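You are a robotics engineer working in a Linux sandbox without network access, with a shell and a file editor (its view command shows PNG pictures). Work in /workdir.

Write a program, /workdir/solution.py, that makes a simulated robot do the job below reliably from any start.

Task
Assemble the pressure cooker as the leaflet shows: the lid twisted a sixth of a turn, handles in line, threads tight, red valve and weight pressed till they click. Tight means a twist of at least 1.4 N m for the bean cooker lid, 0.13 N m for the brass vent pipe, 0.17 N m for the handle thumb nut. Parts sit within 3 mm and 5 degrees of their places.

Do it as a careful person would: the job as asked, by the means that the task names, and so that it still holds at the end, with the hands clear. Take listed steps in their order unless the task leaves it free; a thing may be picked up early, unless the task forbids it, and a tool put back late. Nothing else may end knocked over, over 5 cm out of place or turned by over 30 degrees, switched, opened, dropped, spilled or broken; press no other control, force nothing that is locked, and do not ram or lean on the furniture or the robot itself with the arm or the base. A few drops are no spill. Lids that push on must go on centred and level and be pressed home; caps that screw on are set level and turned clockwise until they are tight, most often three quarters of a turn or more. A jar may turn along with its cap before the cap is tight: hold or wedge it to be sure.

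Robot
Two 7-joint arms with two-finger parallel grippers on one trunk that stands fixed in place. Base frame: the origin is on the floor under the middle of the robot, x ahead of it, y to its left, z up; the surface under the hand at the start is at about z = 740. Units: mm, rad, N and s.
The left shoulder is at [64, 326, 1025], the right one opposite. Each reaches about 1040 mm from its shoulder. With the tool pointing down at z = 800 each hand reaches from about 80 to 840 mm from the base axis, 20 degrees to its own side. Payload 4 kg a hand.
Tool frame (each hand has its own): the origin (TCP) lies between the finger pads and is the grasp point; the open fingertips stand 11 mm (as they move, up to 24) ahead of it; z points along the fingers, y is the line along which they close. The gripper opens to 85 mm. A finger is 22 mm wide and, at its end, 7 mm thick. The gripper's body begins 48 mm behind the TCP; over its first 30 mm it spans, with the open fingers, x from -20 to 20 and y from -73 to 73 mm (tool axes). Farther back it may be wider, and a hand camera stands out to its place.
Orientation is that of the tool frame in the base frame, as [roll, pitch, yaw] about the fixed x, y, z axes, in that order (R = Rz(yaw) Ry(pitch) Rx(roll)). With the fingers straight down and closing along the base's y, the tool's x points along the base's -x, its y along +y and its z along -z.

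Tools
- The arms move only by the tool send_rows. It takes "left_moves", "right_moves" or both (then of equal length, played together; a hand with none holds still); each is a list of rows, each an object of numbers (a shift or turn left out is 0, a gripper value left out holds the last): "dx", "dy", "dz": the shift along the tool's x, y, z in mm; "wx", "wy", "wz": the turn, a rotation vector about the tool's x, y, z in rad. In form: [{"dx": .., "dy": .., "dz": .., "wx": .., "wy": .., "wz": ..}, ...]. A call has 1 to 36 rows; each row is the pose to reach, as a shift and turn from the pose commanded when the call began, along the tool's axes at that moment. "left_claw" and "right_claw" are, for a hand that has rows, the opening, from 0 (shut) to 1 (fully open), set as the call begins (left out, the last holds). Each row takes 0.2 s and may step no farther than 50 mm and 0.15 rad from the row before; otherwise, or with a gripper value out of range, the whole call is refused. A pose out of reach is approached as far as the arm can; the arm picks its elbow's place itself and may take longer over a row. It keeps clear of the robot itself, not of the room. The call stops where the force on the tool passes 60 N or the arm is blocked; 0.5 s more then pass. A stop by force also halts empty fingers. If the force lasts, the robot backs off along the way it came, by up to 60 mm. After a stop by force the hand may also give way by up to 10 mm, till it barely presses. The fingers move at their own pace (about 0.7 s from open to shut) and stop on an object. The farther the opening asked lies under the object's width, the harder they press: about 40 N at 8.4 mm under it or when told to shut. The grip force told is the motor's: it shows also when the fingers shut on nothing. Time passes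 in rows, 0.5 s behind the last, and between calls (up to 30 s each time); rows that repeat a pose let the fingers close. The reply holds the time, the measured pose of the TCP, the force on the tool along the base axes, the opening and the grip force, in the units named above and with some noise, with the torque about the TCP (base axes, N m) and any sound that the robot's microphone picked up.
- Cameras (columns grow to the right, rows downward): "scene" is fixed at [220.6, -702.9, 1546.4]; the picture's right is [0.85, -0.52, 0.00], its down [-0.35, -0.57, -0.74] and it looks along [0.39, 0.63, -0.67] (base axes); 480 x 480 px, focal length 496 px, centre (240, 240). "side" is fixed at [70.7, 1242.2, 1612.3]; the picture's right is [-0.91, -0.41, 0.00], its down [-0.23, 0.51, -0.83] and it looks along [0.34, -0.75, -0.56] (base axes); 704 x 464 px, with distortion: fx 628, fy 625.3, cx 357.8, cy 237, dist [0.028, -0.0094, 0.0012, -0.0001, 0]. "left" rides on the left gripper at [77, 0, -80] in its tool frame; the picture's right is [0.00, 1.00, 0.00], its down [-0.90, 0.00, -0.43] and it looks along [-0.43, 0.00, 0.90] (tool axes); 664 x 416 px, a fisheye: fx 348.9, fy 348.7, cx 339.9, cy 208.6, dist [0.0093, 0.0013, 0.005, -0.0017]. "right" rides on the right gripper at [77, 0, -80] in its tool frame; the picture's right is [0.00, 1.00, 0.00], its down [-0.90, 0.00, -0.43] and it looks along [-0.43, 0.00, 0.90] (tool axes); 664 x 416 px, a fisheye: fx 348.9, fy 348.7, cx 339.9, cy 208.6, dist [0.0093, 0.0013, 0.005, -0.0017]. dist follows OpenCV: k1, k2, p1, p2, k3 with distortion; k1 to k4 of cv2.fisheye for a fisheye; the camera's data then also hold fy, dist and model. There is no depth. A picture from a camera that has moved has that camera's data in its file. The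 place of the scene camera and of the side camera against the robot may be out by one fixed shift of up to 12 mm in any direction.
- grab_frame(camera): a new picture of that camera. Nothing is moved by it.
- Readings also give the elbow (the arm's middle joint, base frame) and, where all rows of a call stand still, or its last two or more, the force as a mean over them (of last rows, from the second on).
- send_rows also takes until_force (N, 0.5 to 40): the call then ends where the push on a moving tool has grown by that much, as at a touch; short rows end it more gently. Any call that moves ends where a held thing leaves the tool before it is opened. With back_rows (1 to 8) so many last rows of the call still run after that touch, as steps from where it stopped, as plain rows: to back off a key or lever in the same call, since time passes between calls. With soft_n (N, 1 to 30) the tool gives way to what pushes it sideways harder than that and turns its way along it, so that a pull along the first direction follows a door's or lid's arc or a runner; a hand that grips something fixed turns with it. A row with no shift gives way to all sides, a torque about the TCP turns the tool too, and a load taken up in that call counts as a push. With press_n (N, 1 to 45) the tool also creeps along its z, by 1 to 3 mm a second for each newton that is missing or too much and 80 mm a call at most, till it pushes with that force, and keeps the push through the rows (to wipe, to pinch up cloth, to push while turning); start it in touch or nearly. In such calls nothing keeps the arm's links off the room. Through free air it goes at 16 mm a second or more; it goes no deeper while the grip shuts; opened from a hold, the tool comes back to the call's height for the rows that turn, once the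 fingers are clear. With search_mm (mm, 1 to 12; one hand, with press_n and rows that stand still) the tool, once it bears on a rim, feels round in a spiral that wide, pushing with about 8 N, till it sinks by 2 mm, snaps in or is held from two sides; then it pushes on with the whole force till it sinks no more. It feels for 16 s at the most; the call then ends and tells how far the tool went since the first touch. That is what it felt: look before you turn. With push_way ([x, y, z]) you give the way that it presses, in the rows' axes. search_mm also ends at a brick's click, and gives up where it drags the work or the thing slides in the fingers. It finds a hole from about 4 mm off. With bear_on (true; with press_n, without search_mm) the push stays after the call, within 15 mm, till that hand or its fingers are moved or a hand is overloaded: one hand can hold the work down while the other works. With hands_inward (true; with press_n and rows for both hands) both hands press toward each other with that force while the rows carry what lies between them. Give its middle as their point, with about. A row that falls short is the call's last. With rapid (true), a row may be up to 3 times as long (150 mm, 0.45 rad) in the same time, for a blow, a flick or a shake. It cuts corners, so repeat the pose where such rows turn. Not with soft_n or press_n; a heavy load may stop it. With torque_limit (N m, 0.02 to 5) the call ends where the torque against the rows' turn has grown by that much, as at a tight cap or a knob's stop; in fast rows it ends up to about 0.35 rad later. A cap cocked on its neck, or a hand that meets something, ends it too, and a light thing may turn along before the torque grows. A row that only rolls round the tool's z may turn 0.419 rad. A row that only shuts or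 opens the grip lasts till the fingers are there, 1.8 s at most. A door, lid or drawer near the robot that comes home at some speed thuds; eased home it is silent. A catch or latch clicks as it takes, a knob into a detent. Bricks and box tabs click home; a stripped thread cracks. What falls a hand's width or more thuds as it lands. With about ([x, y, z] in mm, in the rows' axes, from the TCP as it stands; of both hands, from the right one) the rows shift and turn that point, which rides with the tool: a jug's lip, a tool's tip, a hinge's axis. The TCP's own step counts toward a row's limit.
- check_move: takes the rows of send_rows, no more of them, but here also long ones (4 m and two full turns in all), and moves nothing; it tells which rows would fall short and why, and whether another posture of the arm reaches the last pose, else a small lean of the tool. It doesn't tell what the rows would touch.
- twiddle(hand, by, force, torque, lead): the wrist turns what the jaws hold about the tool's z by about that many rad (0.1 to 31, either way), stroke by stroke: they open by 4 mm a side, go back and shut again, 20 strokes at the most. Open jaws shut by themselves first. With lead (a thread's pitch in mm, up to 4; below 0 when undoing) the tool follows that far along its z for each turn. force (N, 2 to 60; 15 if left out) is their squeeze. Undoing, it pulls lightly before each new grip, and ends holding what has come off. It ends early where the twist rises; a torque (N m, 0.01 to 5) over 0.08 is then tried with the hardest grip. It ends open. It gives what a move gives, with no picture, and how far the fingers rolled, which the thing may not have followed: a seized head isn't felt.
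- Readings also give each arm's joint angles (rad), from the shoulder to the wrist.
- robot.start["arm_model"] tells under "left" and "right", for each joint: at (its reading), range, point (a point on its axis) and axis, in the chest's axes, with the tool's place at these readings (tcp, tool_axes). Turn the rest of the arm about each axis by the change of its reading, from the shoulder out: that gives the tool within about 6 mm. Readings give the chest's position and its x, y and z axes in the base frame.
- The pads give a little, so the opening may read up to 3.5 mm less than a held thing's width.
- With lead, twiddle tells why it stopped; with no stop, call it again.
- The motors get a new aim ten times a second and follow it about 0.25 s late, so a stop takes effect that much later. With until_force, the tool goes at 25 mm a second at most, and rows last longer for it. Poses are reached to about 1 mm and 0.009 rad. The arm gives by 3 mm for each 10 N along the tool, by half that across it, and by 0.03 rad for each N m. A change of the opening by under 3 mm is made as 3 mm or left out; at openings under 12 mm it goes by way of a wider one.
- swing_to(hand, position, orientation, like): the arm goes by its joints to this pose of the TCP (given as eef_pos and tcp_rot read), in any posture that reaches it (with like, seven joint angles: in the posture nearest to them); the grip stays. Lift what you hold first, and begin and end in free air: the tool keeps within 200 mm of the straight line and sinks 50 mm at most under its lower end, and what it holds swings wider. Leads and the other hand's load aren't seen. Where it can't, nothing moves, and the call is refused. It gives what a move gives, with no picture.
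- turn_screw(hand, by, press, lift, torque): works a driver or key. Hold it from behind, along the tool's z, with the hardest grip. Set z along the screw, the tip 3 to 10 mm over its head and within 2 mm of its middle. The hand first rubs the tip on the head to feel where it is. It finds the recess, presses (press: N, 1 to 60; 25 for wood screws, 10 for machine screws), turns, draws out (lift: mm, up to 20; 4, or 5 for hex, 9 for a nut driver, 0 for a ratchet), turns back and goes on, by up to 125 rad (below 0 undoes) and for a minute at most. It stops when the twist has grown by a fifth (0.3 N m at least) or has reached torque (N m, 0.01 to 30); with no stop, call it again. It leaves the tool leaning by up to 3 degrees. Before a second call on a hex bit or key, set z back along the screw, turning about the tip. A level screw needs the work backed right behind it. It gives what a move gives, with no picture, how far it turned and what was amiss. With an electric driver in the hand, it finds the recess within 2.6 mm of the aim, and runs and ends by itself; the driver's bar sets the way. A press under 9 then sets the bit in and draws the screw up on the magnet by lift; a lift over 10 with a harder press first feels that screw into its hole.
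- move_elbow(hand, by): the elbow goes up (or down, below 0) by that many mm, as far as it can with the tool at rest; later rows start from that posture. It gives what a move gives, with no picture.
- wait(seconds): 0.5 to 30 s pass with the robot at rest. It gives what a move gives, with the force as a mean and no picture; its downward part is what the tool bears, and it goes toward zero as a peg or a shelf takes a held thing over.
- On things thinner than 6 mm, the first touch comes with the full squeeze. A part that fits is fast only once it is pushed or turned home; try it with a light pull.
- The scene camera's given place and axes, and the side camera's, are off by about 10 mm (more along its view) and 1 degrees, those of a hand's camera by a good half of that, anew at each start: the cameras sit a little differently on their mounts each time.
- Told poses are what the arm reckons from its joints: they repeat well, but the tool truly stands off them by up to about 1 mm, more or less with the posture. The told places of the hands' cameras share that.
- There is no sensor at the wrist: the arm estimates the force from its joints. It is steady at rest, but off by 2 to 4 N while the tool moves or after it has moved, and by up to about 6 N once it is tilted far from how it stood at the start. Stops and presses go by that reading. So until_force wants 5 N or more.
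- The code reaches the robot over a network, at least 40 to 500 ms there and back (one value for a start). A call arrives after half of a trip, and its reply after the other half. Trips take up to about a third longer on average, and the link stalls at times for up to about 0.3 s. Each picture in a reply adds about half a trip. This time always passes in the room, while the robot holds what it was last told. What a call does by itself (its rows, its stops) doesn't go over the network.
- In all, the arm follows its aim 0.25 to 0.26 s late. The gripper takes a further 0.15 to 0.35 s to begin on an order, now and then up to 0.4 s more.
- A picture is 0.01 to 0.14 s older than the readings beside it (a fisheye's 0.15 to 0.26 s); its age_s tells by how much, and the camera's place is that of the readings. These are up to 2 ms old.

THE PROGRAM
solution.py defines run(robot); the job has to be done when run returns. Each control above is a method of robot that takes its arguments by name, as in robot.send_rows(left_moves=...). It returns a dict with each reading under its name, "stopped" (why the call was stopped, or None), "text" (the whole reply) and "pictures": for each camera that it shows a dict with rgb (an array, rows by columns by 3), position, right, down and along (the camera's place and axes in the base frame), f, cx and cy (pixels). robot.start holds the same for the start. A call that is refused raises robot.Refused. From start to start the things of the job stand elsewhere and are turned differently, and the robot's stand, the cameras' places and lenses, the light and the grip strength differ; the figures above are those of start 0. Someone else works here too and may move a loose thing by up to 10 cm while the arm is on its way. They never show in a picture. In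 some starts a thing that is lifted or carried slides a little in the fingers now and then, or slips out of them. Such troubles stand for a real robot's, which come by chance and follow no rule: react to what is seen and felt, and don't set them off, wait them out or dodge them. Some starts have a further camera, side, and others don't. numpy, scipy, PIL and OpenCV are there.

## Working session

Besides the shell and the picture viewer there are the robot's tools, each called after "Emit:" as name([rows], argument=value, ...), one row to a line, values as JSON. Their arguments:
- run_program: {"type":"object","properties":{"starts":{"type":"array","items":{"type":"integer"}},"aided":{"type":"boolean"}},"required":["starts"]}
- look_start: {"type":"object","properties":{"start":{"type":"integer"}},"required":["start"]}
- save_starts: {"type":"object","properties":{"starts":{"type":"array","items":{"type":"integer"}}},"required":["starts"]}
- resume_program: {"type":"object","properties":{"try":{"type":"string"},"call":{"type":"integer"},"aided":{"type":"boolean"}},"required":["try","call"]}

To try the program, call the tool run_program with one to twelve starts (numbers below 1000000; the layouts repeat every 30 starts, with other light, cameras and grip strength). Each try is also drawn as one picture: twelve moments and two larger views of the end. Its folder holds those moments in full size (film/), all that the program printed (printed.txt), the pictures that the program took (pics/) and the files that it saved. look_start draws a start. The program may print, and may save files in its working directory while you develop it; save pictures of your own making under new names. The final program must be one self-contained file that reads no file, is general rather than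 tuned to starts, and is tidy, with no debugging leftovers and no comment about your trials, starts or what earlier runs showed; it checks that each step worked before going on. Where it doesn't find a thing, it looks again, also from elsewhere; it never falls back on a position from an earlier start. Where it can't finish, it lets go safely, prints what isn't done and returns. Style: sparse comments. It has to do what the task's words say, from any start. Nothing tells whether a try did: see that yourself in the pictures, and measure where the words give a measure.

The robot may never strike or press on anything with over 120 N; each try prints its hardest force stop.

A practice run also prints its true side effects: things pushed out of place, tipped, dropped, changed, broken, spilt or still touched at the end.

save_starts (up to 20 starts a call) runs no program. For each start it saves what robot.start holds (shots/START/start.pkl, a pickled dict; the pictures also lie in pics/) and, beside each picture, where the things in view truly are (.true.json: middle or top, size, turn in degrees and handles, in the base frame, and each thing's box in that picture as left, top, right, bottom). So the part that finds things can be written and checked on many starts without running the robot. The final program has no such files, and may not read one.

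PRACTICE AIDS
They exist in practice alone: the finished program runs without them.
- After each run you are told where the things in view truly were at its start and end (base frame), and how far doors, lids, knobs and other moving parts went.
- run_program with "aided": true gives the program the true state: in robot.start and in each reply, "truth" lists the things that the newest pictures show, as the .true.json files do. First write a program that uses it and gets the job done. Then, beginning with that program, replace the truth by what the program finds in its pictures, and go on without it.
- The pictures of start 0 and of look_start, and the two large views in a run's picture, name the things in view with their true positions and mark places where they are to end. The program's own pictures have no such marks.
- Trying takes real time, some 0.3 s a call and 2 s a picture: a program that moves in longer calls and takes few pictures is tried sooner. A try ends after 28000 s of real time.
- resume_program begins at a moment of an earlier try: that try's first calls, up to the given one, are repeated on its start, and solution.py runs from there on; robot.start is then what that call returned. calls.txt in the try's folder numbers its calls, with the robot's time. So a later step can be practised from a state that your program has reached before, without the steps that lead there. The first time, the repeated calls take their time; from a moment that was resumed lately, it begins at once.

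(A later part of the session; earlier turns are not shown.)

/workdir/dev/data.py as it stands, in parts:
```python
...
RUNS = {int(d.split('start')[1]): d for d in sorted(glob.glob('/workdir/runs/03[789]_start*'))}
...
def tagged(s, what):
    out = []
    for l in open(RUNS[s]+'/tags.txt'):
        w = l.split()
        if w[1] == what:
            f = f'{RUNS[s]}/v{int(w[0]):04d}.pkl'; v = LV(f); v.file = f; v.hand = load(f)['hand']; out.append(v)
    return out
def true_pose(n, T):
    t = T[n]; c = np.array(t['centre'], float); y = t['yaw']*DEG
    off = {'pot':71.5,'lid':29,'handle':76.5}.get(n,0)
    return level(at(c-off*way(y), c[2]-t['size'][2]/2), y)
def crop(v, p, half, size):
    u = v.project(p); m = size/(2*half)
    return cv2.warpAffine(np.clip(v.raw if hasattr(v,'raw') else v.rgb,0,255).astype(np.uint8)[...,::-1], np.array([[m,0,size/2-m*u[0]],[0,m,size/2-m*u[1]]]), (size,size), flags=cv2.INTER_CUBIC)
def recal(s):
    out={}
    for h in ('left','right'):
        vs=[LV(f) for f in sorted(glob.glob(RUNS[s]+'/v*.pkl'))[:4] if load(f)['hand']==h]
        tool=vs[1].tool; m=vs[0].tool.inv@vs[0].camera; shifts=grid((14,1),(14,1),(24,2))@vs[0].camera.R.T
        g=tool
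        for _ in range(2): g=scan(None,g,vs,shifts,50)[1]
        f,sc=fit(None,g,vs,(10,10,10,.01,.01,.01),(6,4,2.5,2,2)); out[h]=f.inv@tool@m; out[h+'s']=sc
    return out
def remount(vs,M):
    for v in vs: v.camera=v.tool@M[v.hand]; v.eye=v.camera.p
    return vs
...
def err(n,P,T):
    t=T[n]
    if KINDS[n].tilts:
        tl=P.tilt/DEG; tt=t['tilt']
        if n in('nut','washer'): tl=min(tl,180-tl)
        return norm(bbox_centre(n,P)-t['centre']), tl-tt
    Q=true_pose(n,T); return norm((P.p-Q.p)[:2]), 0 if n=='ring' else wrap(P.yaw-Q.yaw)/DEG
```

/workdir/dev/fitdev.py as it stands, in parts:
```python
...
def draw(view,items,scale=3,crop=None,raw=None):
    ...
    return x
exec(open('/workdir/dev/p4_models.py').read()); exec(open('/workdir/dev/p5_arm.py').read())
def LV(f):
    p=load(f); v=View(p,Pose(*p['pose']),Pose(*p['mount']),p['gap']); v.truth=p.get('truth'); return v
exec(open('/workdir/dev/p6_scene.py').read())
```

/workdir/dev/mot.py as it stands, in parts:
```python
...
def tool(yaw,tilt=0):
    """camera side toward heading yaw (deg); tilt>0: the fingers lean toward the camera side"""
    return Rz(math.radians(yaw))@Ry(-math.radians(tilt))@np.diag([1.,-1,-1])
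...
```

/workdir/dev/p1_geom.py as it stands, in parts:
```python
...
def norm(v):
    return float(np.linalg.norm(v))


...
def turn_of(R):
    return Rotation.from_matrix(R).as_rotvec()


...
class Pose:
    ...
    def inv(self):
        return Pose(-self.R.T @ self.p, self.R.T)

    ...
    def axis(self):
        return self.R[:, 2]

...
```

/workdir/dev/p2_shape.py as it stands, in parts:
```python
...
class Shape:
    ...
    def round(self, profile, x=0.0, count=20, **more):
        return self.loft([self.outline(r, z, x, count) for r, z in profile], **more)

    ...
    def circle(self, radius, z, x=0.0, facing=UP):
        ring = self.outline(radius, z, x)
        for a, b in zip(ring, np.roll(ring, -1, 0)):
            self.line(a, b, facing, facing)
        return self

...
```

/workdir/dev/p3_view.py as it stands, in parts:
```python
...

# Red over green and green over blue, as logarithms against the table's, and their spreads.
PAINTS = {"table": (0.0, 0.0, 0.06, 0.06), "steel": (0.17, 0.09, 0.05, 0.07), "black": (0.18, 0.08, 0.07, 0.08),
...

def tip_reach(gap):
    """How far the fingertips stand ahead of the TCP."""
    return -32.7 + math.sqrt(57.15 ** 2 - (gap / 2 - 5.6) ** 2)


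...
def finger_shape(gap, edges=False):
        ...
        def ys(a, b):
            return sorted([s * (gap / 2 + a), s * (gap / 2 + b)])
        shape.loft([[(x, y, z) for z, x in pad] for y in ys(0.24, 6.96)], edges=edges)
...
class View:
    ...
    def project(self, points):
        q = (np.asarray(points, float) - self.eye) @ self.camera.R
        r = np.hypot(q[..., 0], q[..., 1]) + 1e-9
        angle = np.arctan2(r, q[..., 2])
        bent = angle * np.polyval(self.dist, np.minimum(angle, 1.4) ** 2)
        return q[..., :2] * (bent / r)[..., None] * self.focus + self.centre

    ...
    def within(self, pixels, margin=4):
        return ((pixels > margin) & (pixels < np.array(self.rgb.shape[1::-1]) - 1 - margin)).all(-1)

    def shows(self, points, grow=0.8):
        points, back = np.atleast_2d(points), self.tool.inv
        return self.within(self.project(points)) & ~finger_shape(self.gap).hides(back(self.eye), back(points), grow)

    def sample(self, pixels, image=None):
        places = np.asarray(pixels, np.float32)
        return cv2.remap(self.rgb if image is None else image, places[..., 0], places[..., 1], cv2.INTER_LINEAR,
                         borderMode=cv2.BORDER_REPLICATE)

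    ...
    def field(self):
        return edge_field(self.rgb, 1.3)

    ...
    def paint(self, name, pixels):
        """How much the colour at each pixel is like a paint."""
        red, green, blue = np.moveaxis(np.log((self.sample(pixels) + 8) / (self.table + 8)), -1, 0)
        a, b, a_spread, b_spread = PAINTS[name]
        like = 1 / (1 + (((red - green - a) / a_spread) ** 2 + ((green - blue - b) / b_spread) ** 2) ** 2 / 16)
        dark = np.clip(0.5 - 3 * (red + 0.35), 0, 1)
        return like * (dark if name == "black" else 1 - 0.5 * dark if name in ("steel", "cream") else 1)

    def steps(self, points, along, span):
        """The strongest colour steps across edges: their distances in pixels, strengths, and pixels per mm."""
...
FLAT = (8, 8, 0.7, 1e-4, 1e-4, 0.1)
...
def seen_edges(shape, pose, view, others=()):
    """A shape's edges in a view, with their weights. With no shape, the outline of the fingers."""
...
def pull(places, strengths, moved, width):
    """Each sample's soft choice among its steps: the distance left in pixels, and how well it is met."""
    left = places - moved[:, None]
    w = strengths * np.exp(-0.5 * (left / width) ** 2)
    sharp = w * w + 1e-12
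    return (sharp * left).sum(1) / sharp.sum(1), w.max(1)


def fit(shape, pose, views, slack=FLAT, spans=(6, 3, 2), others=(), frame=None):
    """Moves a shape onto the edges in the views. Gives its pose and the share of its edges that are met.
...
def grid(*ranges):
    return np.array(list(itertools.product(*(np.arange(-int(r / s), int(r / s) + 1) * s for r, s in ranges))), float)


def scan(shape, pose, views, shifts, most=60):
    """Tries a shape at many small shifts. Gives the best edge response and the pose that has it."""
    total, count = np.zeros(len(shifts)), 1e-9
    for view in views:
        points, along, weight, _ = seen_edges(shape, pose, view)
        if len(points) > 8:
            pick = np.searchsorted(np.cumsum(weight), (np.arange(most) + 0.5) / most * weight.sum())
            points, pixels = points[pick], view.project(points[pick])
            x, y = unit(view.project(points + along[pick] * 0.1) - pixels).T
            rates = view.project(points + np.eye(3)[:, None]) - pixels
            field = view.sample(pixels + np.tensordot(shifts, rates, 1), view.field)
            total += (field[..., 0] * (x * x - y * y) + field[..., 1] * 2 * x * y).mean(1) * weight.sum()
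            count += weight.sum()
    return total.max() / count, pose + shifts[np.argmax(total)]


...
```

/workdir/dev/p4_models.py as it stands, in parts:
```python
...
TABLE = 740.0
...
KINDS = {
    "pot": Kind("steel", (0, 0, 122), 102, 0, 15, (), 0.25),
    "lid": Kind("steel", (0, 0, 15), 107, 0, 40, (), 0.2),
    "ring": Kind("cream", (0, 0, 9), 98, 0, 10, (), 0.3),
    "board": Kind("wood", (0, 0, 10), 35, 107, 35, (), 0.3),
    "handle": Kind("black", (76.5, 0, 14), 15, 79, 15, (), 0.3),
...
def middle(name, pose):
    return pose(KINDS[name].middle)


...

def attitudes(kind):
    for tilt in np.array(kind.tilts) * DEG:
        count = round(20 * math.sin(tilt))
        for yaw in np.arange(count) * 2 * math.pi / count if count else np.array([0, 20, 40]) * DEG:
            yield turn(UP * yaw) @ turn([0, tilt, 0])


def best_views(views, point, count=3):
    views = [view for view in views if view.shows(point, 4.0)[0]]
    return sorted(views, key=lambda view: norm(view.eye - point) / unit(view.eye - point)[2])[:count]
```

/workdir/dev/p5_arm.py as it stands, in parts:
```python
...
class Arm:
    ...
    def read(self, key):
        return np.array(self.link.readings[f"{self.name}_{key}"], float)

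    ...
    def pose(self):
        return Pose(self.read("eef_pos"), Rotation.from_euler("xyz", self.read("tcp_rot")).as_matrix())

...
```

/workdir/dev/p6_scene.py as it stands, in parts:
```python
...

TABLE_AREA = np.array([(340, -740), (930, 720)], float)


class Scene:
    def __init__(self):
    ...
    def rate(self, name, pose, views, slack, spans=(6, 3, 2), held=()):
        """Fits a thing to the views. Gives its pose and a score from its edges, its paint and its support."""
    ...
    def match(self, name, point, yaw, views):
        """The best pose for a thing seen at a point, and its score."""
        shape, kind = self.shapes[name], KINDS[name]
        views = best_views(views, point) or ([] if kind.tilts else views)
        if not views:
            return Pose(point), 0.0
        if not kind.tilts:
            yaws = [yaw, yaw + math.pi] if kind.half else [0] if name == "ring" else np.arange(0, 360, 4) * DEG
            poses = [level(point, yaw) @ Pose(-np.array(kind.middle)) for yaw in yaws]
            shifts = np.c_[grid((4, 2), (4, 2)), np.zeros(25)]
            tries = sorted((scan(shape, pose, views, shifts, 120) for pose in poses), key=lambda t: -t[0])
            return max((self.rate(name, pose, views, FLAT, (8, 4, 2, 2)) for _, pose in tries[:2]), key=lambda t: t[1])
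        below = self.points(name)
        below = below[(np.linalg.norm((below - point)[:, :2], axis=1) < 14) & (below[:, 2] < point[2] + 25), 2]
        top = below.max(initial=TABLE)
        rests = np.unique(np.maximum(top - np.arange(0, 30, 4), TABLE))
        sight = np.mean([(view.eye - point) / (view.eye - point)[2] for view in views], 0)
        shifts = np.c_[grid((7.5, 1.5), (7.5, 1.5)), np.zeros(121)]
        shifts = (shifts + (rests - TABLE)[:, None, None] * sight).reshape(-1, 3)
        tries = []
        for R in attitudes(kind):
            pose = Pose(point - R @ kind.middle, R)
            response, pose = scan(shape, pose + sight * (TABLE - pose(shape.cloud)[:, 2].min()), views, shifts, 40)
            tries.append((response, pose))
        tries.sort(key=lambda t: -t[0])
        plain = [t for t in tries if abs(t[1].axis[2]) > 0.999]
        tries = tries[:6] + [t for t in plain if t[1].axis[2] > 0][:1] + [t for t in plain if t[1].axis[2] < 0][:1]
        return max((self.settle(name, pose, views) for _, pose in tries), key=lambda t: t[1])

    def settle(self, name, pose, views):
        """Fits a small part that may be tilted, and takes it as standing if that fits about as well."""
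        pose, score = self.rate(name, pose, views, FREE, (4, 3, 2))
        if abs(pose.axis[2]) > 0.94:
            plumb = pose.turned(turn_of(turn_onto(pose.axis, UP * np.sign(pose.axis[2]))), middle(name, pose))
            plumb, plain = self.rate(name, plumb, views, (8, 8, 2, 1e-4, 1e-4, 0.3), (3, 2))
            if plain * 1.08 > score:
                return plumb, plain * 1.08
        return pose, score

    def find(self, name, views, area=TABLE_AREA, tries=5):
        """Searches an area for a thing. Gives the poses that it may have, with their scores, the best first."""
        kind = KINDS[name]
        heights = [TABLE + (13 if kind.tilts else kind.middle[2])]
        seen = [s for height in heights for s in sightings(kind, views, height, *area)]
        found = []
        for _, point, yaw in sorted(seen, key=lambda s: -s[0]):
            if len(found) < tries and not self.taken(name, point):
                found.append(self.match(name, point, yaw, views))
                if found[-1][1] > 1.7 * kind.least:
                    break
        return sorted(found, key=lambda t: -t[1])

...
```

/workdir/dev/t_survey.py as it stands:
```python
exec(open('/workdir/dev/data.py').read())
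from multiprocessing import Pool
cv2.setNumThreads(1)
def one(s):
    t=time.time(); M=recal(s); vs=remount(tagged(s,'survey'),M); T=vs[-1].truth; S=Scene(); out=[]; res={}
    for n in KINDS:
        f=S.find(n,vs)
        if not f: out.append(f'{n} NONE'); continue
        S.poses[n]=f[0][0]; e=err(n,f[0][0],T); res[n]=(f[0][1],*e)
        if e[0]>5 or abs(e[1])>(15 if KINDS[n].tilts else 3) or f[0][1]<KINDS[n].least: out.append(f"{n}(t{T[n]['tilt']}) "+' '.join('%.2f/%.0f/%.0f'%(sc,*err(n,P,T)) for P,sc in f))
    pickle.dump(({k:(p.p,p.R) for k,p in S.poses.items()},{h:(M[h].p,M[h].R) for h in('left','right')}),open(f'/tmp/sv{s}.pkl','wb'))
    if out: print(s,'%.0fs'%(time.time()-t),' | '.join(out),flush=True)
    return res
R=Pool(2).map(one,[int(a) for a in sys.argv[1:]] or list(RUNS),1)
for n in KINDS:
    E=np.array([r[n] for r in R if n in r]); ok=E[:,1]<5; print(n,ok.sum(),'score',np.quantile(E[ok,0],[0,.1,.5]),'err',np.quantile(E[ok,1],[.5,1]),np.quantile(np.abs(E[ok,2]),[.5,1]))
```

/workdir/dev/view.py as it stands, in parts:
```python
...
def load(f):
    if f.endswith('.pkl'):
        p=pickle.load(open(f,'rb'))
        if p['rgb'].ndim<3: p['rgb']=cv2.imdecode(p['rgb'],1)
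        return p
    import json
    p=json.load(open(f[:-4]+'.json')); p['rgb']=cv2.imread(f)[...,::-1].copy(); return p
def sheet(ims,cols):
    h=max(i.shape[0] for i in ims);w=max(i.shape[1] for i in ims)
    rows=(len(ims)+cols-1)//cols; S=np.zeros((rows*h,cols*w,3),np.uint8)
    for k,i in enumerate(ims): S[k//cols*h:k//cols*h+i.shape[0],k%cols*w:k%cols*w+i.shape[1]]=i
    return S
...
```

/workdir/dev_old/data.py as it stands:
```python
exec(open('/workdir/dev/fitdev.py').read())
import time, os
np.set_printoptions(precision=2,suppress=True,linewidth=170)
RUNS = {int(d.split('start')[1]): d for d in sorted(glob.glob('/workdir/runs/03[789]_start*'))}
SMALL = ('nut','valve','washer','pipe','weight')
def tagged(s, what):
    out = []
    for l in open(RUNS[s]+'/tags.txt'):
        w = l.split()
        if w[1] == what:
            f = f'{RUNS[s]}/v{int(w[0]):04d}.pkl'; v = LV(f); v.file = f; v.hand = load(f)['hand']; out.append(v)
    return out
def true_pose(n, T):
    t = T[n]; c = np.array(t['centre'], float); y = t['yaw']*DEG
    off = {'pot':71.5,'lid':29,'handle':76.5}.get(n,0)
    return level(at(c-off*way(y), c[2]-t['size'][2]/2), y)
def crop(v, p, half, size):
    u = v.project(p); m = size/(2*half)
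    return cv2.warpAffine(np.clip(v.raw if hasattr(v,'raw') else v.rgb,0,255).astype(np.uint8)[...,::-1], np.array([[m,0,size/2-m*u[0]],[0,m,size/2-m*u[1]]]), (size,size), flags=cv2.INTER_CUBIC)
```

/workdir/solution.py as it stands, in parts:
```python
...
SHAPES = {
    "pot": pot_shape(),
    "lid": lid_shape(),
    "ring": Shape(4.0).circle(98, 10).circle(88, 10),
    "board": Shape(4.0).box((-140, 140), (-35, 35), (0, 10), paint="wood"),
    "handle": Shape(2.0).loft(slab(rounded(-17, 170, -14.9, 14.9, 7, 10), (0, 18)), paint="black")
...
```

```bash
cd /workdir; export OMP_NUM_THREADS=1; cat > /tmp/s2.py <<'EOF'
exec(open('/workdir/dev/data.py').read())
B=pickle.load(open('/workdir/dev/bundle.pkl','rb'))
acc={}; ims=[]
for (s,h),m in B.items():
    m=Pose(*m); vs=[LV(f) for f in sorted(glob.glob(RUNS[s]+'/v*.pkl'))[:4] if load(f)['hand']==h]
    for k,v in enumerate(vs):
        v.camera=v.tool@m; v.eye=v.camera.p
        P,t,w,o=seen_edges(None,v.tool,v); pl,st,A=v.steps(P,t,2.5); r,met=pull(pl,st,np.zeros(len(P)),1.0)
        sg=np.sign((A*o).sum(1)); q=v.tool.inv(P); q[:,2]-=tip_reach(v.gap); q[:,1]=np.abs(q[:,1])-v.gap/2
        for a,b,c in zip(q,r*sg/np.linalg.norm(A,axis=1),met): acc.setdefault((k,round(a[0]/4)*4,round(a[1]/3.5),round(a[2]/8)*8),[]).append((b,c))
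        if s in(63,) and h=='left':
            u=v.project(P); c=np.r_[u.min(0)-15,340,u.max(0)[1]+15].astype(int); im=(255*(np.clip(v.rgb[c[1]:c[3],c[0]:c[2],::-1],0,255)/255)**.6).astype(np.uint8); im=cv2.resize(im,None,fx=4,fy=4,interpolation=cv2.INTER_CUBIC)
            for p in u: cv2.circle(im,tuple(((p-c[:2]+.5)*4).astype(int)),1,(255,0,255),-1)
            ims.append(im[:,:520])
for k in sorted(acc):
    a=np.array(acc[k])
    if len(a)>150: print(k,len(a),'%.2f met %.2f'%(np.average(a[:,0],weights=a[:,1]),a[:,1].mean()),end=' | ')
cv2.imwrite('/tmp/a.png',sheet(ims,2))
EOF
python3 /tmp/s2.py
```

```text
(0, -12, 0, -32) 720 0.06 met 0.48 | (0, -12, 0, -24) 960 0.06 met 0.45 | (0, -12, 0, -16) 960 0.06 met 0.44 | (0, -12, 0, -8) 960 0.08 met 0.46 | (0, -8, 0, 0) 480 0.09 met 0.54 | (0, -4, 0, 0) 480 0.05 met 0.63 | (0, 0, 0, 0) 480 0.03 met 0.67 | (0, 4, 0, 0) 480 0.02 met 0.68 | (0, 8, 0, 0) 482 -0.03 met 0.61 | (0, 12, 0, 0) 236 -0.10 met 0.58 | (0, 12, 1, 0) 354 0.03 met 0.51 | (0, 12, 2, -32) 442 -0.07 met 0.79 | (0, 12, 2, -24) 960 -0.06 met 0.81 | (0, 12, 2, -16) 960 -0.07 met 0.79 | (0, 12, 2, -8) 960 -0.11 met 0.63 | (0, 12, 2, 0) 356 -0.00 met 0.54 | (1, -12, 0, -32) 697 -0.06 met 0.62 | (1, -12, 0, -24) 959 -0.08 met 0.64 | (1, -12, 0, -16) 960 -0.08 met 0.64 | (1, -12, 0, -8) 960 -0.08 met 0.64 | (1, -8, 0, 0) 480 -0.04 met 0.62 | (1, -4, 0, 0) 480 -0.03 met 0.60 | (1, 0, 0, 0) 480 -0.04 met 0.59 | (1, 4, 0, 0) 480 -0.04 met 0.61 | (1, 8, 0, 0) 524 -0.03 met 0.58 | (1, 12, 0, 0) 152 -0.03 met 0.63 | (1, 12, 1, 0) 228 0.01 met 0.55 | (1, 12, 2, -32) 660 0.05 met 0.84 | (1, 12, 2, -24) 960 0.07 met 0.84 | (1, 12, 2, -16) 960 0.06 met 0.83 | (1, 12, 2, -8) 960 -0.06 met 0.60 | (1, 12, 2, 0) 272 -0.02 met 0.58 | 
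```

View /tmp/a.png

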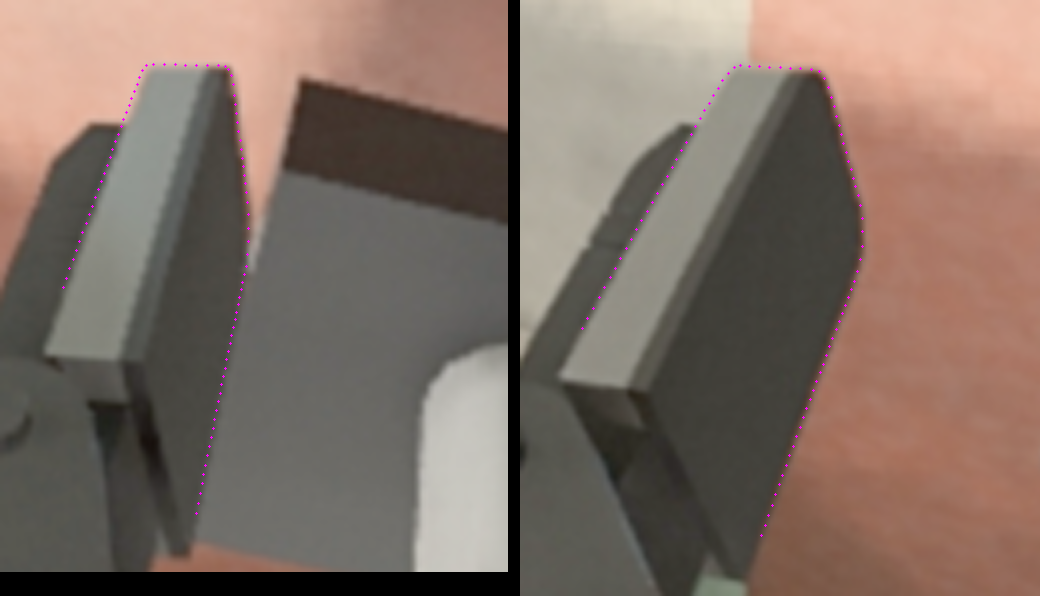

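```bash
cd /workdir; export OMP_NUM_THREADS=1; sed -i 's|return sorted(\[s \* (gap / 2 + a), s \* (gap / 2 + b)\])|return sorted(s * (0.503 * gap - 0.2 + y) for y in (a, b))|' dev/p3_view.py; cat > /tmp/s2.py <<'EOF'
exec(open('/workdir/dev/data.py').read())
B=pickle.load(open('/workdir/dev/bundle.pkl','rb'))
for slack in (.01,.005):
  E=[];Gv=[]
  for (s,h),m in B.items():
    m=Pose(*m); vs=[LV(f) for f in sorted(glob.glob(RUNS[s]+'/v*.pkl'))[:4] if load(f)['hand']==h]
    tool=vs[1].tool; m0=vs[0].tool.inv@vs[0].camera; shifts=grid((14,1),(14,1),(24,2))@vs[0].camera.R.T
    g=tool
    for _ in range(2): g=scan(None,g,vs,shifts,50)[1]
    f,sc=fit(None,g,vs,(10,10,10,slack,slack,slack),(6,4,2.5,2,2)); m1=f.inv@tool@m0
    E.append(np.r_[m1.p-m.p,turn_of(m1.R@m.R.T)*1000,sc, (m1@m.inv)([0,0,20])-[0,0,20]])
  E=np.array(E); print(slack,E.mean(0),E.std(0),np.abs(E).max(0),sep='\n')
EOF
python3 /tmp/s2.py
```

```text
0.01
[-0.27 -0.19 -0.28 -1.24  3.57 -1.    0.66  0.09  0.01 -0.01]
[0.31 0.38 0.51 2.09 3.95 2.43 0.05 0.17 0.08 0.38]
[ 0.93  1.2   1.36  6.44 12.07  7.29  0.78  0.41  0.22  0.82]
0.005
[-0.22 -0.12 -0.23 -0.77  2.87 -0.65  0.65  0.07  0.   -0.01]
[0.31 0.43 0.52 2.36 4.03 2.76 0.05 0.17 0.08 0.38]
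[ 0.97  1.03  1.31  8.16 12.16  7.57  0.78  0.43  0.24  0.84]
```

```bash
cd /workdir; export OMP_NUM_THREADS=1; sed -i 's/(10,10,10,.01,.01,.01)/(10,10,10,.006,.006,.006)/' dev/data.py; sed -i 's/e\[0\]>5/e[0]>8/; s/ok=E\[:,1\]<5/ok=E[:,1]<8/' dev/t_survey.py; time python3 dev/t_survey.py
```

```text
62 25s nut(t37) 0.38/318/13 0.37/3/5 0.21/479/28 0.19/1043/20 0.12/561/33
65 23s weight(t134) 0.20/2/-120 0.14/701/-134 0.14/663/-4 0.08/297/35 0.05/417/46
66 28s pot(t0) 0.42/2/-70 0.10/281/-82 0.08/353/-66 0.06/430/-175 0.05/406/-174 | nut(t37) 0.38/318/13 0.33/1/-4 0.20/326/28 0.14/266/53 0.09/802/9
68 23s pipe(t85) 0.30/4/1 0.10/269/14 0.10/258/-85 0.09/96/6 0.08/282/26
69 26s pipe(t90) 0.28/4/-5 0.10/360/-83 0.09/313/10 0.08/84/-1 0.07/59/6 | washer(t0) 0.31/600/86 0.31/4/0 0.27/80/0 0.15/224/55 0.10/54/44
70 22s pipe(t90) 0.28/3/-1 0.12/426/-41 0.10/146/-67 0.09/274/-4 0.07/280/4
72 24s pot(t0) 0.39/0/-87 0.05/312/-74 0.05/421/-86 0.05/448/-94 0.03/742/88
74 20s weight(t0) 0.33/7/16 0.16/169/0 0.10/227/6 0.08/307/95 0.05/114/180 | washer(t0) 0.22/638/61 0.17/11/24 0.14/68/49 0.11/54/67 0.06/635/68
76 17s pot(t0) 0.50/1/-62
77 18s pipe(t90) 0.27/14/90 0.10/366/-65 0.08/52/-5 0.08/230/-3 0.07/664/90
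78 24s nut(t0) 0.39/189/89 0.34/3/0 0.23/774/66 0.18/162/85 0.14/209/70
79 25s pot(t0) 0.44/2/115 | valve(t0) 0.30/2/0 0.15/118/180 0.15/294/0 0.11/317/0 0.10/142/89
80 17s pipe(t90) 0.14/1/0 0.11/178/-90 0.08/124/-72 0.06/193/21 0.06/546/-64 | nut(t0) 0.40/493/50 0.32/840/74 0.23/1/0 0.18/106/74 0.14/280/88
82 25s pot(t0) 0.40/1/-72 0.03/423/-80 0.03/307/90 0.03/326/34 0.03/397/-69
84 17s pot(t0) 0.47/1/-91
87 25s pot(t0) 0.39/2/-75 0.10/388/178 0.10/306/-74 0.08/417/179 0.07/377/-54 | valve(t0) 0.47/3/18 0.16/173/180 0.14/470/0 0.12/478/43 0.07/469/45
88 22s lid(t0) 0.19/1/-1 0.08/330/145 0.08/341/166 0.07/675/71 0.06/681/39 | valve(t0) 0.50/3/18 0.13/334/0 0.10/614/48 0.09/238/0 0.07/593/19
89 21s pipe(t90) 0.12/120/-90 0.10/214/-90 0.09/604/5 0.06/592/90 0.00/23/-90
pot 30 score [0.37 0.39 0.45] err [1.57 3.09] [  0.34 115.46]
lid 30 score [0.19 0.24 0.32] err [1.6  3.59] [0.34 0.62]
ring 30 score [0.56 0.67 0.74] err [1.69 4.99] [0. 0.]
board 30 score [0.47 0.51 0.55] err [1.49 3.76] [0.21 0.56]
handle 30 score [0.4  0.44 0.57] err [1.26 4.28] [0.26 0.74]
weight 30 score [0.2  0.33 0.48] err [2.12 6.71] [  0.   120.02]
valve 30 score [0.3  0.5  0.62] err [2.43 3.76] [ 0.   17.82]
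pipe 28 score [0.14 0.3  0.36] err [2.62 4.64] [2.   6.64]
washer 28 score [0.27 0.31 0.38] err [2.3  4.61] [0. 0.]
nut 26 score [0.25 0.34 0.55] err [2.25 4.7 ] [0.   9.43]
real	5m22.821s
user	10m24.615s
sys	0m3.257s
```

```bash
cd /workdir; export OMP_NUM_THREADS=1; cat > /tmp/s2.py <<'EOF'
exec(open('/workdir/dev/data.py').read())
ims=[]
for s,n in ((62,'nut'),(78,'nut'),(80,'nut'),(69,'washer'),(74,'washer'),(77,'pipe'),(80,'pipe'),(89,'pipe'),(65,'weight')):
    P,M=pickle.load(open(f'/tmp/sv{s}.pkl','rb')); M={h:Pose(*M[h]) for h in M}; vs=remount(tagged(s,'survey'),M); P=Pose(*P[n]); c=np.array(vs[-1].truth[n]['centre'],float)
    print(s,n,P.p,c)
    for q in (P.p,c):
        b=best_views(vs,q) or vs
        for v in (b+b)[:2]:
            u=v.project(q).astype(int); ims.append(draw(v,[(SHAPES[n],P)],2.2,np.r_[np.maximum(u-35,0),u+35])[:154,:154] if v.shows(P.p).any() else crop(v,q,35,154))
cv2.imwrite('/tmp/a.png',sheet(ims,8))
EOF
python3 /tmp/s2.py
```

```text
62 nut [ 444.92 -729.62  748.71] [ 472. -417.  752.]
78 nut [ 415.46 -222.42  752.17] [495. -57. 746.]
80 nut [ 395.64 -728.78  748.77] [ 712. -355.  756.]
69 washer [ 477.54 -704.37  751.38] [ 561. -110.  759.]
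74 washer [ 506.5  -719.77  750.52] [550. -84. 759.]
77 pipe [ 448.27 -254.95  776.07] [ 434. -256.  759.]
80 pipe [ 449.3  -395.14  758.96] [ 450. -413.  759.]
89 pipe [ 465.51 -138.32  739.22] [ 400. -238.  749.]
65 weight [ 867.32 -231.03  741.44] [ 863. -230.  759.]
```

View /tmp/a.png

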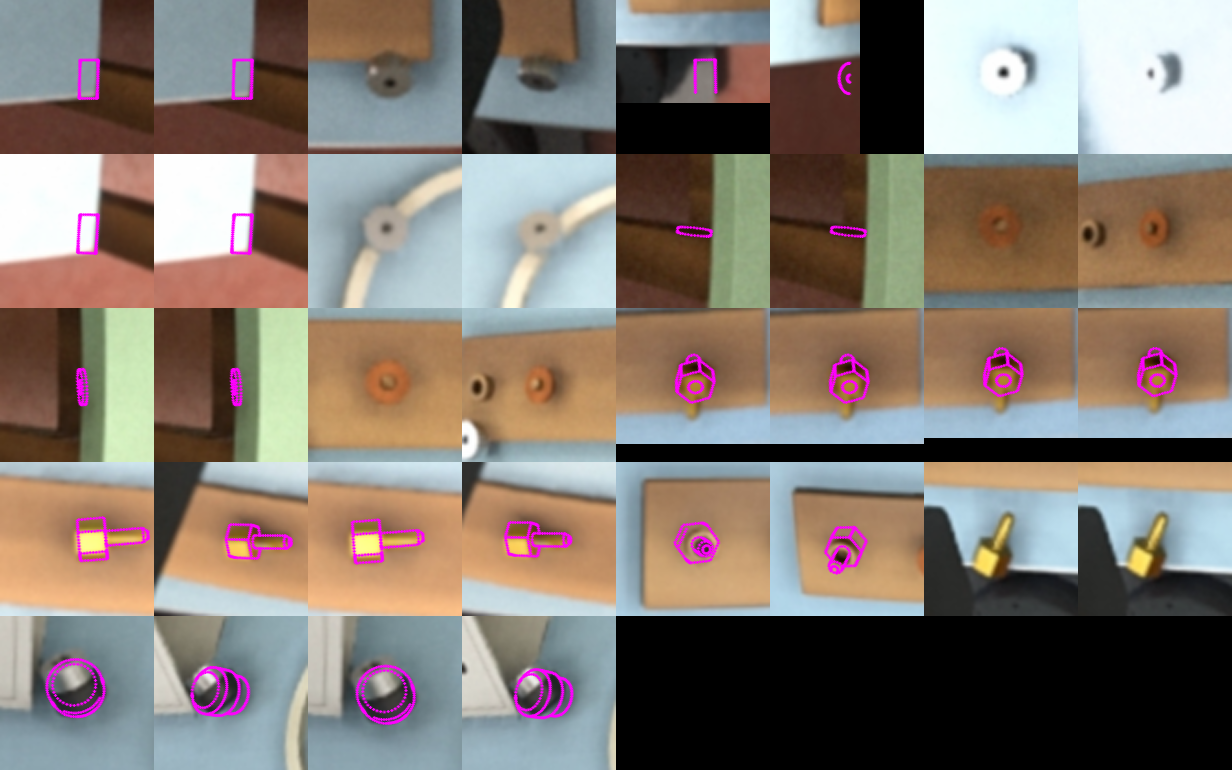

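```bash
cd /workdir; export OMP_NUM_THREADS=1; python3 - <<'EOF'
s=open('dev/p3_view.py').read()
a=s.index('# Red over green'); b=s.index('def tip_reach')
s=s[:a]+'''# A paint's warmth (red over green) and yellowness, as logarithms against the table's, and their spreads.
PAINTS = {"table": (0.0, 0.0, 0.06, 0.05), "steel": (0.17, -0.07, 0.06, 0.06), "black": (0.18, -0.09, 0.07, 0.07),
          "cream": (0.19, -0.01, 0.05, 0.05), "wood": (0.43, -0.02, 0.06, 0.06), "orange": (0.68, -0.07, 0.08, 0.07),
          "red": (1.25, -1.07, 0.23, 0.23), "brass": (0.32, 0.72, 0.13, 0.25)}


'''+s[b:]
s=s.replace("""        like = 1 / (1 + (((red - green - a) / a_spread) ** 2 + ((green - blue - b) / b_spread) ** 2) ** 2 / 16)
""","""        off = ((red - green - a) / a_spread) ** 2 + ((2 * green - red - blue - b) / b_spread) ** 2
        like = 1 / (1 + off ** 2 / 16)
""")
s=s.replace('''    """Tries a shape at many small shifts. Gives the best edge response and the pose that has it."""
    total, count = np.zeros(len(shifts)), 1e-9''','''    """Tries a shape at many small shifts. Gives the most evidence from edges and the pose that has it."""
    total = np.zeros(len(shifts))''')
s=s.replace('''            total += (field[..., 0] * (x * x - y * y) + field[..., 1] * 2 * x * y).mean(1) * weight.sum()
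            count += weight.sum()
    return total.max() / count,''','''            total += (field[..., 0] * (x * x - y * y) + field[..., 1] * 2 * x * y - 0.15).mean(1) * weight.sum()
    return total.max(),''')
open('dev/p3_view.py','w').write(s)
s=open('dev/p4_models.py').read()
s=s.replace('''def attitudes(kind):''','''def table_area(views):
    """The corners of the part of the table where things may lie."""
    points = np.dstack([*np.meshgrid(np.arange(300, 900, 4), np.arange(-800, 800, 4)), np.full((400, 150), TABLE)])
    seen = np.zeros(points.shape[:2], bool)
    for view in views:
        pixels = view.project(points)
        seen |= (view.paint("table", pixels) * view.sample(pixels, view.free) > 0.6) & view.within(pixels)
    labels, _ = ndimage.label(ndimage.binary_opening(seen, iterations=3))
    sizes = np.bincount(labels.ravel())
    table = points[(sizes[labels] > 1500) & (labels > 0), :2]
    return np.array([table.min(0) - 4, table.max(0) + 4]) if len(table) else points[[0, -1], [0, -1], :2]


def attitudes(kind):''')
open('dev/p4_models.py','w').write(s)
s=open('dev/p6_scene.py').read()
s=s.replace("TABLE_AREA = np.array([(340, -740), (930, 720)], float)\n\n\n","").replace("area=TABLE_AREA","area")
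s=s.replace("""            return max((self.rate(name, pose, views, FLAT, (8, 4, 2, 2)) for _, pose in tries[:2]), key=lambda t: t[1])""",
"""            tries = tries[:2 if kind.half else 1]
            return max((self.rate(name, pose, views, FLAT, (8, 4, 2, 2)) for _, pose in tries), key=lambda t: t[1])""")
s=s.replace("""                return plumb, plain * 1.08
        return pose, score""","""                return plumb, plain * 1.08
        return pose, score * (0.8 if len(KINDS[name].tilts) < 9 and abs(pose.axis[2]) < 0.6 else 1)""")
open('dev/p6_scene.py','w').write(s)
s=open('dev/t_survey.py').read()
s=s.replace("f=S.find(n,vs)","f=S.find(n,vs,area)").replace("out=[]; res={}","out=[]; res={}; area=table_area(vs); res['area']=area.ravel()").replace("for n in KINDS:\n    E=","print(np.array([r['area'] for r in R]).T)\nfor n in KINDS:\n    E=")
open('dev/t_survey.py','w').write(s)
EOF
cat > dev/t_close.py <<'EOF'
exec(open('/workdir/dev/data.py').read())
from multiprocessing import Pool
cv2.setNumThreads(1)
def one(s):
    t=time.time(); P,M=pickle.load(open(f'/tmp/sv{s}.pkl','rb')); M={h:Pose(*M[h]) for h in M}; out=[]; res={}
    S=Scene(); S.poses={k:Pose(*p) for k,p in P.items()}; rng=np.random.default_rng(s)
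    for n in KINDS:
        if n=='board': continue
        vs=remount(tagged(s,n),M); T=vs[-1].truth
        if T[n]['centre']!=vs[0].truth[n]['centre']: print(s,n,'moved between'); continue
        c=np.array(T[n]['centre'][:2],float) if KINDS[n].tilts else middle(n,true_pose(n,T))[:2]
        f1=S.find(n,vs[1:2],np.array([c-110,c+110]),3)
        f=S.find(n,vs,np.array([c-20,c+20]),2)
        if not f or not f1: out.append(f'{n} NONE {len(f1)} {len(f)}'); continue
        S.poses[n]=f[0][0]; e=err(n,f[0][0],T); e1=err(n,f1[0][0],T); res[n]=(f[0][1],*e,f1[0][1],*e1, f1[1][1] if len(f1)>1 else 0)
        if e[0]>2.5 or abs(e[1])>(6 if KINDS[n].tilts else 1.5) or f[0][1]<KINDS[n].least: out.append(f"{n}(t{T[n]['tilt']}) "+' '.join('%.2f/%.1f/%.0f'%(sc,*err(n,P,T)) for P,sc in f))
        if e1[0]>10 or f1[0][1]<KINDS[n].least: out.append(f"1:{n}(t{T[n]['tilt']}) "+' '.join('%.2f/%.0f/%.0f'%(sc,*err(n,P,T)) for P,sc in f1))
    pickle.dump({k:(p.p,p.R) for k,p in S.poses.items()},open(f'/tmp/cl{s}.pkl','wb'))
    if out: print(s,'%.0fs'%(time.time()-t),' | '.join(out),flush=True)
    return res
R=Pool(2).map(one,[int(a) for a in sys.argv[1:]] or list(RUNS),1)
for n in KINDS:
    E=np.array([r[n] for r in R if n in r])
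    if len(E): print(n,len(E),'score',np.quantile(E[:,0],[0,.1,.5]),'err',np.quantile(E[:,1],[.5,.9,1]),np.quantile(np.abs(E[:,2]),[.5,1]),'single',np.quantile(E[:,3],[0,.1,.5]),np.quantile(E[:,4],[.5,1]),'2nd',E[:,6].max().round(2))
EOF
time python3 dev/t_survey.py
```

```text
62 23s washer(t0) 0.27/78/0 0.26/2/0 0.23/188/0 0.10/178/0 0.07/54/26 | nut(t37) 0.39/318/13 0.36/3/5 0.15/176/-37 0.15/1043/20 0.10/224/-37
65 23s weight(t134) 0.19/2/-120 0.08/297/35 0.05/417/46 0.05/407/24 0.03/241/-130
66 25s nut(t37) 0.39/318/13 0.32/1/-4 0.18/385/1 0.12/784/18 0.11/273/50
68 19s nut(t0) 0.27/467/25 0.25/5/0 0.22/651/50 0.17/163/65 0.11/234/28
69 23s pipe(t90) 0.28/4/-5 0.10/352/54 0.10/90/-90 0.08/313/10 0.07/84/-1 | washer(t0) 0.30/186/0 0.29/80/0 0.29/4/0 0.15/228/52 0.09/54/44
74 16s weight(t0) 0.32/7/16 0.11/237/173 0.08/307/95 0.05/167/180 0.05/114/180 | washer(t0) 0.24/79/0 0.17/188/0 0.16/11/24 0.14/75/0 0.11/53/21
77 13s pipe(t90) 0.27/14/90 0.10/842/17 0.10/366/-65 0.08/336/44 0.07/230/-3
78 20s washer(t0) 0.33/79/0 0.29/3/0 0.28/188/0 0.13/54/0 0.12/203/0
80 15s pipe(t90) 0.13/11/85 0.10/178/-90 0.09/343/22 0.08/124/-72 0.06/193/21 | nut(t0) 0.42/493/50 0.25/840/74 0.23/1/0 0.19/231/52 0.11/276/23
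87 19s valve(t0) 0.47/3/18 0.16/173/180 0.14/470/0 0.12/479/47 0.10/226/21
88 20s lid(t0) 0.19/1/-1 0.07/675/71 0.07/672/49 0.05/673/155 0.02/924/120 | valve(t0) 0.50/3/18 0.16/115/180 0.13/334/0 0.09/238/0 0.07/593/19
89 17s pipe(t90) 0.12/120/-90 0.10/214/-90 0.09/604/5 0.06/592/90 0.00/23/-90
90 21s lid(t0) 0.07/803/-25 0.06/808/-158 0.05/918/-164 0.04/1001/152 0.03/1014/-29 | ring(t0) 0.03/219/0 0.02/289/0 0.02/189/0 0.02/184/0 | weight(t134) 0.15/213/46 0.08/104/9 0.07/323/-43 0.06/351/-44 0.05/372/-93 | valve(t0) 0.34/8/157 0.15/373/159 0.09/322/180 0.09/150/44 0.08/279/180 | pipe(t90) 0.09/402/-90 0.08/377/90 0.07/243/-6 0.07/361/-68 0.07/430/-1 | nut(t0) 0.20/419/51 0.19/392/59 0.15/503/49 0.14/566/85 0.08/606/70
[[ 424.  480.  376.  376.  428.  380.  480.  480.  432.  428.  416.  428.  480.  380.  428.  380.  428.  428.  380.  380.  424.  428.  428.  380.  384.  428.  380.
   380.  376.  428.]
 [-760. -704. -708. -704. -760. -656. -804. -608. -612. -804. -804. -704. -612. -660. -704. -608. -804. -660. -756. -756. -756. -656. -804. -656. -708. -756. -656.
  -704. -608. -708.]
 [ 900.  900.  900.  900.  900.  900.  900.  900.  900.  900.  900.  900.  900.  900.  900.  900.  900.  900.  900.  900.  900.  900.  900.  900.  900.  900.  900.
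   900.  900.  900.]
 [ 648.  588.  704.  700.  652.  752.  608.  512.  800.  492.  604.  704.  800.  752.  700.  800.  604.  624.  656.  652.  620.  752.  604.  748.  700.  652.  612.
   704.  488.  704.]]
pot 30 score [0.36 0.42 0.46] err [1.56 3.09] [0.24 0.84]
lid 29 score [0.19 0.24 0.32] err [1.53 3.59] [0.36 0.62]
ring 29 score [0.6  0.67 0.74] err [1.69 4.99] [0. 0.]
board 30 score [0.46 0.51 0.54] err [1.49 3.76] [0.21 0.56]
handle 30 score [0.4  0.44 0.57] err [1.26 4.28] [0.26 0.74]
weight 29 score [0.19 0.32 0.48] err [2.14 6.71] [  0.   120.02]
valve 29 score [0.32 0.5  0.63] err [2.35 3.76] [ 0.   17.82]
pipe 26 score [0.28 0.31 0.38] err [2.71 4.64] [2.04 6.64]
washer 26 score [0.25 0.31 0.36] err [2.3  4.61] [0. 0.]
nut 25 score [0.25 0.34 0.51] err [2.3 4.6] [0.   4.62]
real	4m27.156s
user	8m42.821s
sys	0m3.228s
```

```bash
cd /workdir; export OMP_NUM_THREADS=1; time python3 dev/t_close.py
```

```text
63 7s 1:nut(t43) 0.46/95/3 0.37/3/-0
64 weight moved between
64 6s pot(t0) 0.49/0.6/-14 | valve(t0) 0.41/0.8/180
66 8s weight(t180) 0.12/3.1/-0 | 1:weight(t180) 0.22/2/0 0.06/113/-132 0.05/91/-5 | 1:nut(t37) 0.25/110/28 0.22/66/9 0.16/16/15
67 7s valve(t0) 0.47/2.4/12 | 1:pipe(t106) 0.29/2/-11 0.10/97/-61 0.09/48/-18
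68 8s ring(t0) 0.40/2.5/0 | handle(t0) 0.46/2.7/-0 | nut(t0) 0.47/4.6/0
71 7s pot(t0) 0.42/1.0/-163 | weight(t0) 0.51/2.6/0 | valve(t0) 0.39/3.7/0
73 7s valve(t180) 0.30/9.9/-180
77 7s pipe(t90) 0.14/4.2/-15 | 1:pipe(t90) 0.22/8/-3 0.07/54/23 0.05/25/-48 | nut(t0) 0.41/4.1/0
78 8s 1:handle(t0) 0.23/1/-0 0.08/151/14 0.08/186/-167 | nut(t0) 0.35/1.5/6
79 9s pot(t0) 0.37/2.6/-1 | 1:valve(t0) 0.44/11/7 0.17/117/0 0.00/79/0
80 8s pipe(t90) 0.14/4.1/-22 0.07/7.6/-19 | 1:pipe(t90) 0.36/11/5 0.08/63/19 0.06/57/25
81 7s pot(t0) 0.32/1.1/136 | lid(t0) 0.20/0.2/0
83 7s 1:nut(t0) 0.47/131/7 0.39/2/0
82 8s weight(t180) 0.13/3.2/-0 | 1:weight(t180) 0.23/2/-0 0.05/107/-129 0.01/112/-136 | pipe(t90) 0.32/2.7/-0 0.14/7.9/4
84 8s pipe(t92) 0.37/2.7/-0
85 8s lid(t0) 0.19/0.8/0
86 7s pot(t0) 0.32/2.7/0 | lid(t0) 0.18/0.7/0 | nut(t0) 0.29/2.8/0
87 7s handle(t0) 0.53/2.9/0
pot 30 score [0.32 0.35 0.44] err [0.93 1.89 2.67] [  0.37 163.45] single [0.3  0.51 0.62] [1.09 2.64] 2nd 0.07
lid 30 score [0.18 0.21 0.26] err [0.54 1.2  1.43] [0.25 0.69] single [0.24 0.26 0.32] [0.94 2.24] 2nd 0.08
ring 30 score [0.39 0.42 0.55] err [0.88 1.45 2.53] [0. 0.] single [0.58 0.72 0.78] [1.07 2.86] 2nd 0.0
handle 30 score [0.38 0.44 0.58] err [0.74 1.9  2.91] [0.2  0.67] single [0.23 0.46 0.61] [0.93 2.58] 2nd 0.13
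weight 29 score [0.12 0.3  0.48] err [1.08 2.3  3.21] [0.   0.99] single [0.22 0.38 0.52] [1.18 7.96] 2nd 0.12
valve 30 score [0.3  0.41 0.69] err [0.85 1.9  9.88] [  0. 180.] single [0.44 0.57 0.76] [ 1.18 10.76] 2nd 0.17
pipe 30 score [0.14 0.36 0.48] err [1.07 2.72 4.22] [ 0.23 22.04] single [0.22 0.37 0.53] [ 1.05 10.78] 2nd 0.16
washer 30 score [0.33 0.34 0.38] err [0.77 1.15 1.47] [0. 0.] single [0.32 0.34 0.41] [1.85 3.76] 2nd 0.17
nut 30 score [0.29 0.32 0.45] err [1.02 2.31 4.59] [0.   6.46] single [0.25 0.36 0.47] [  1.55 131.44] 2nd 0.39
real	1m51.965s
user	3m37.263s
sys	0m2.244s
```

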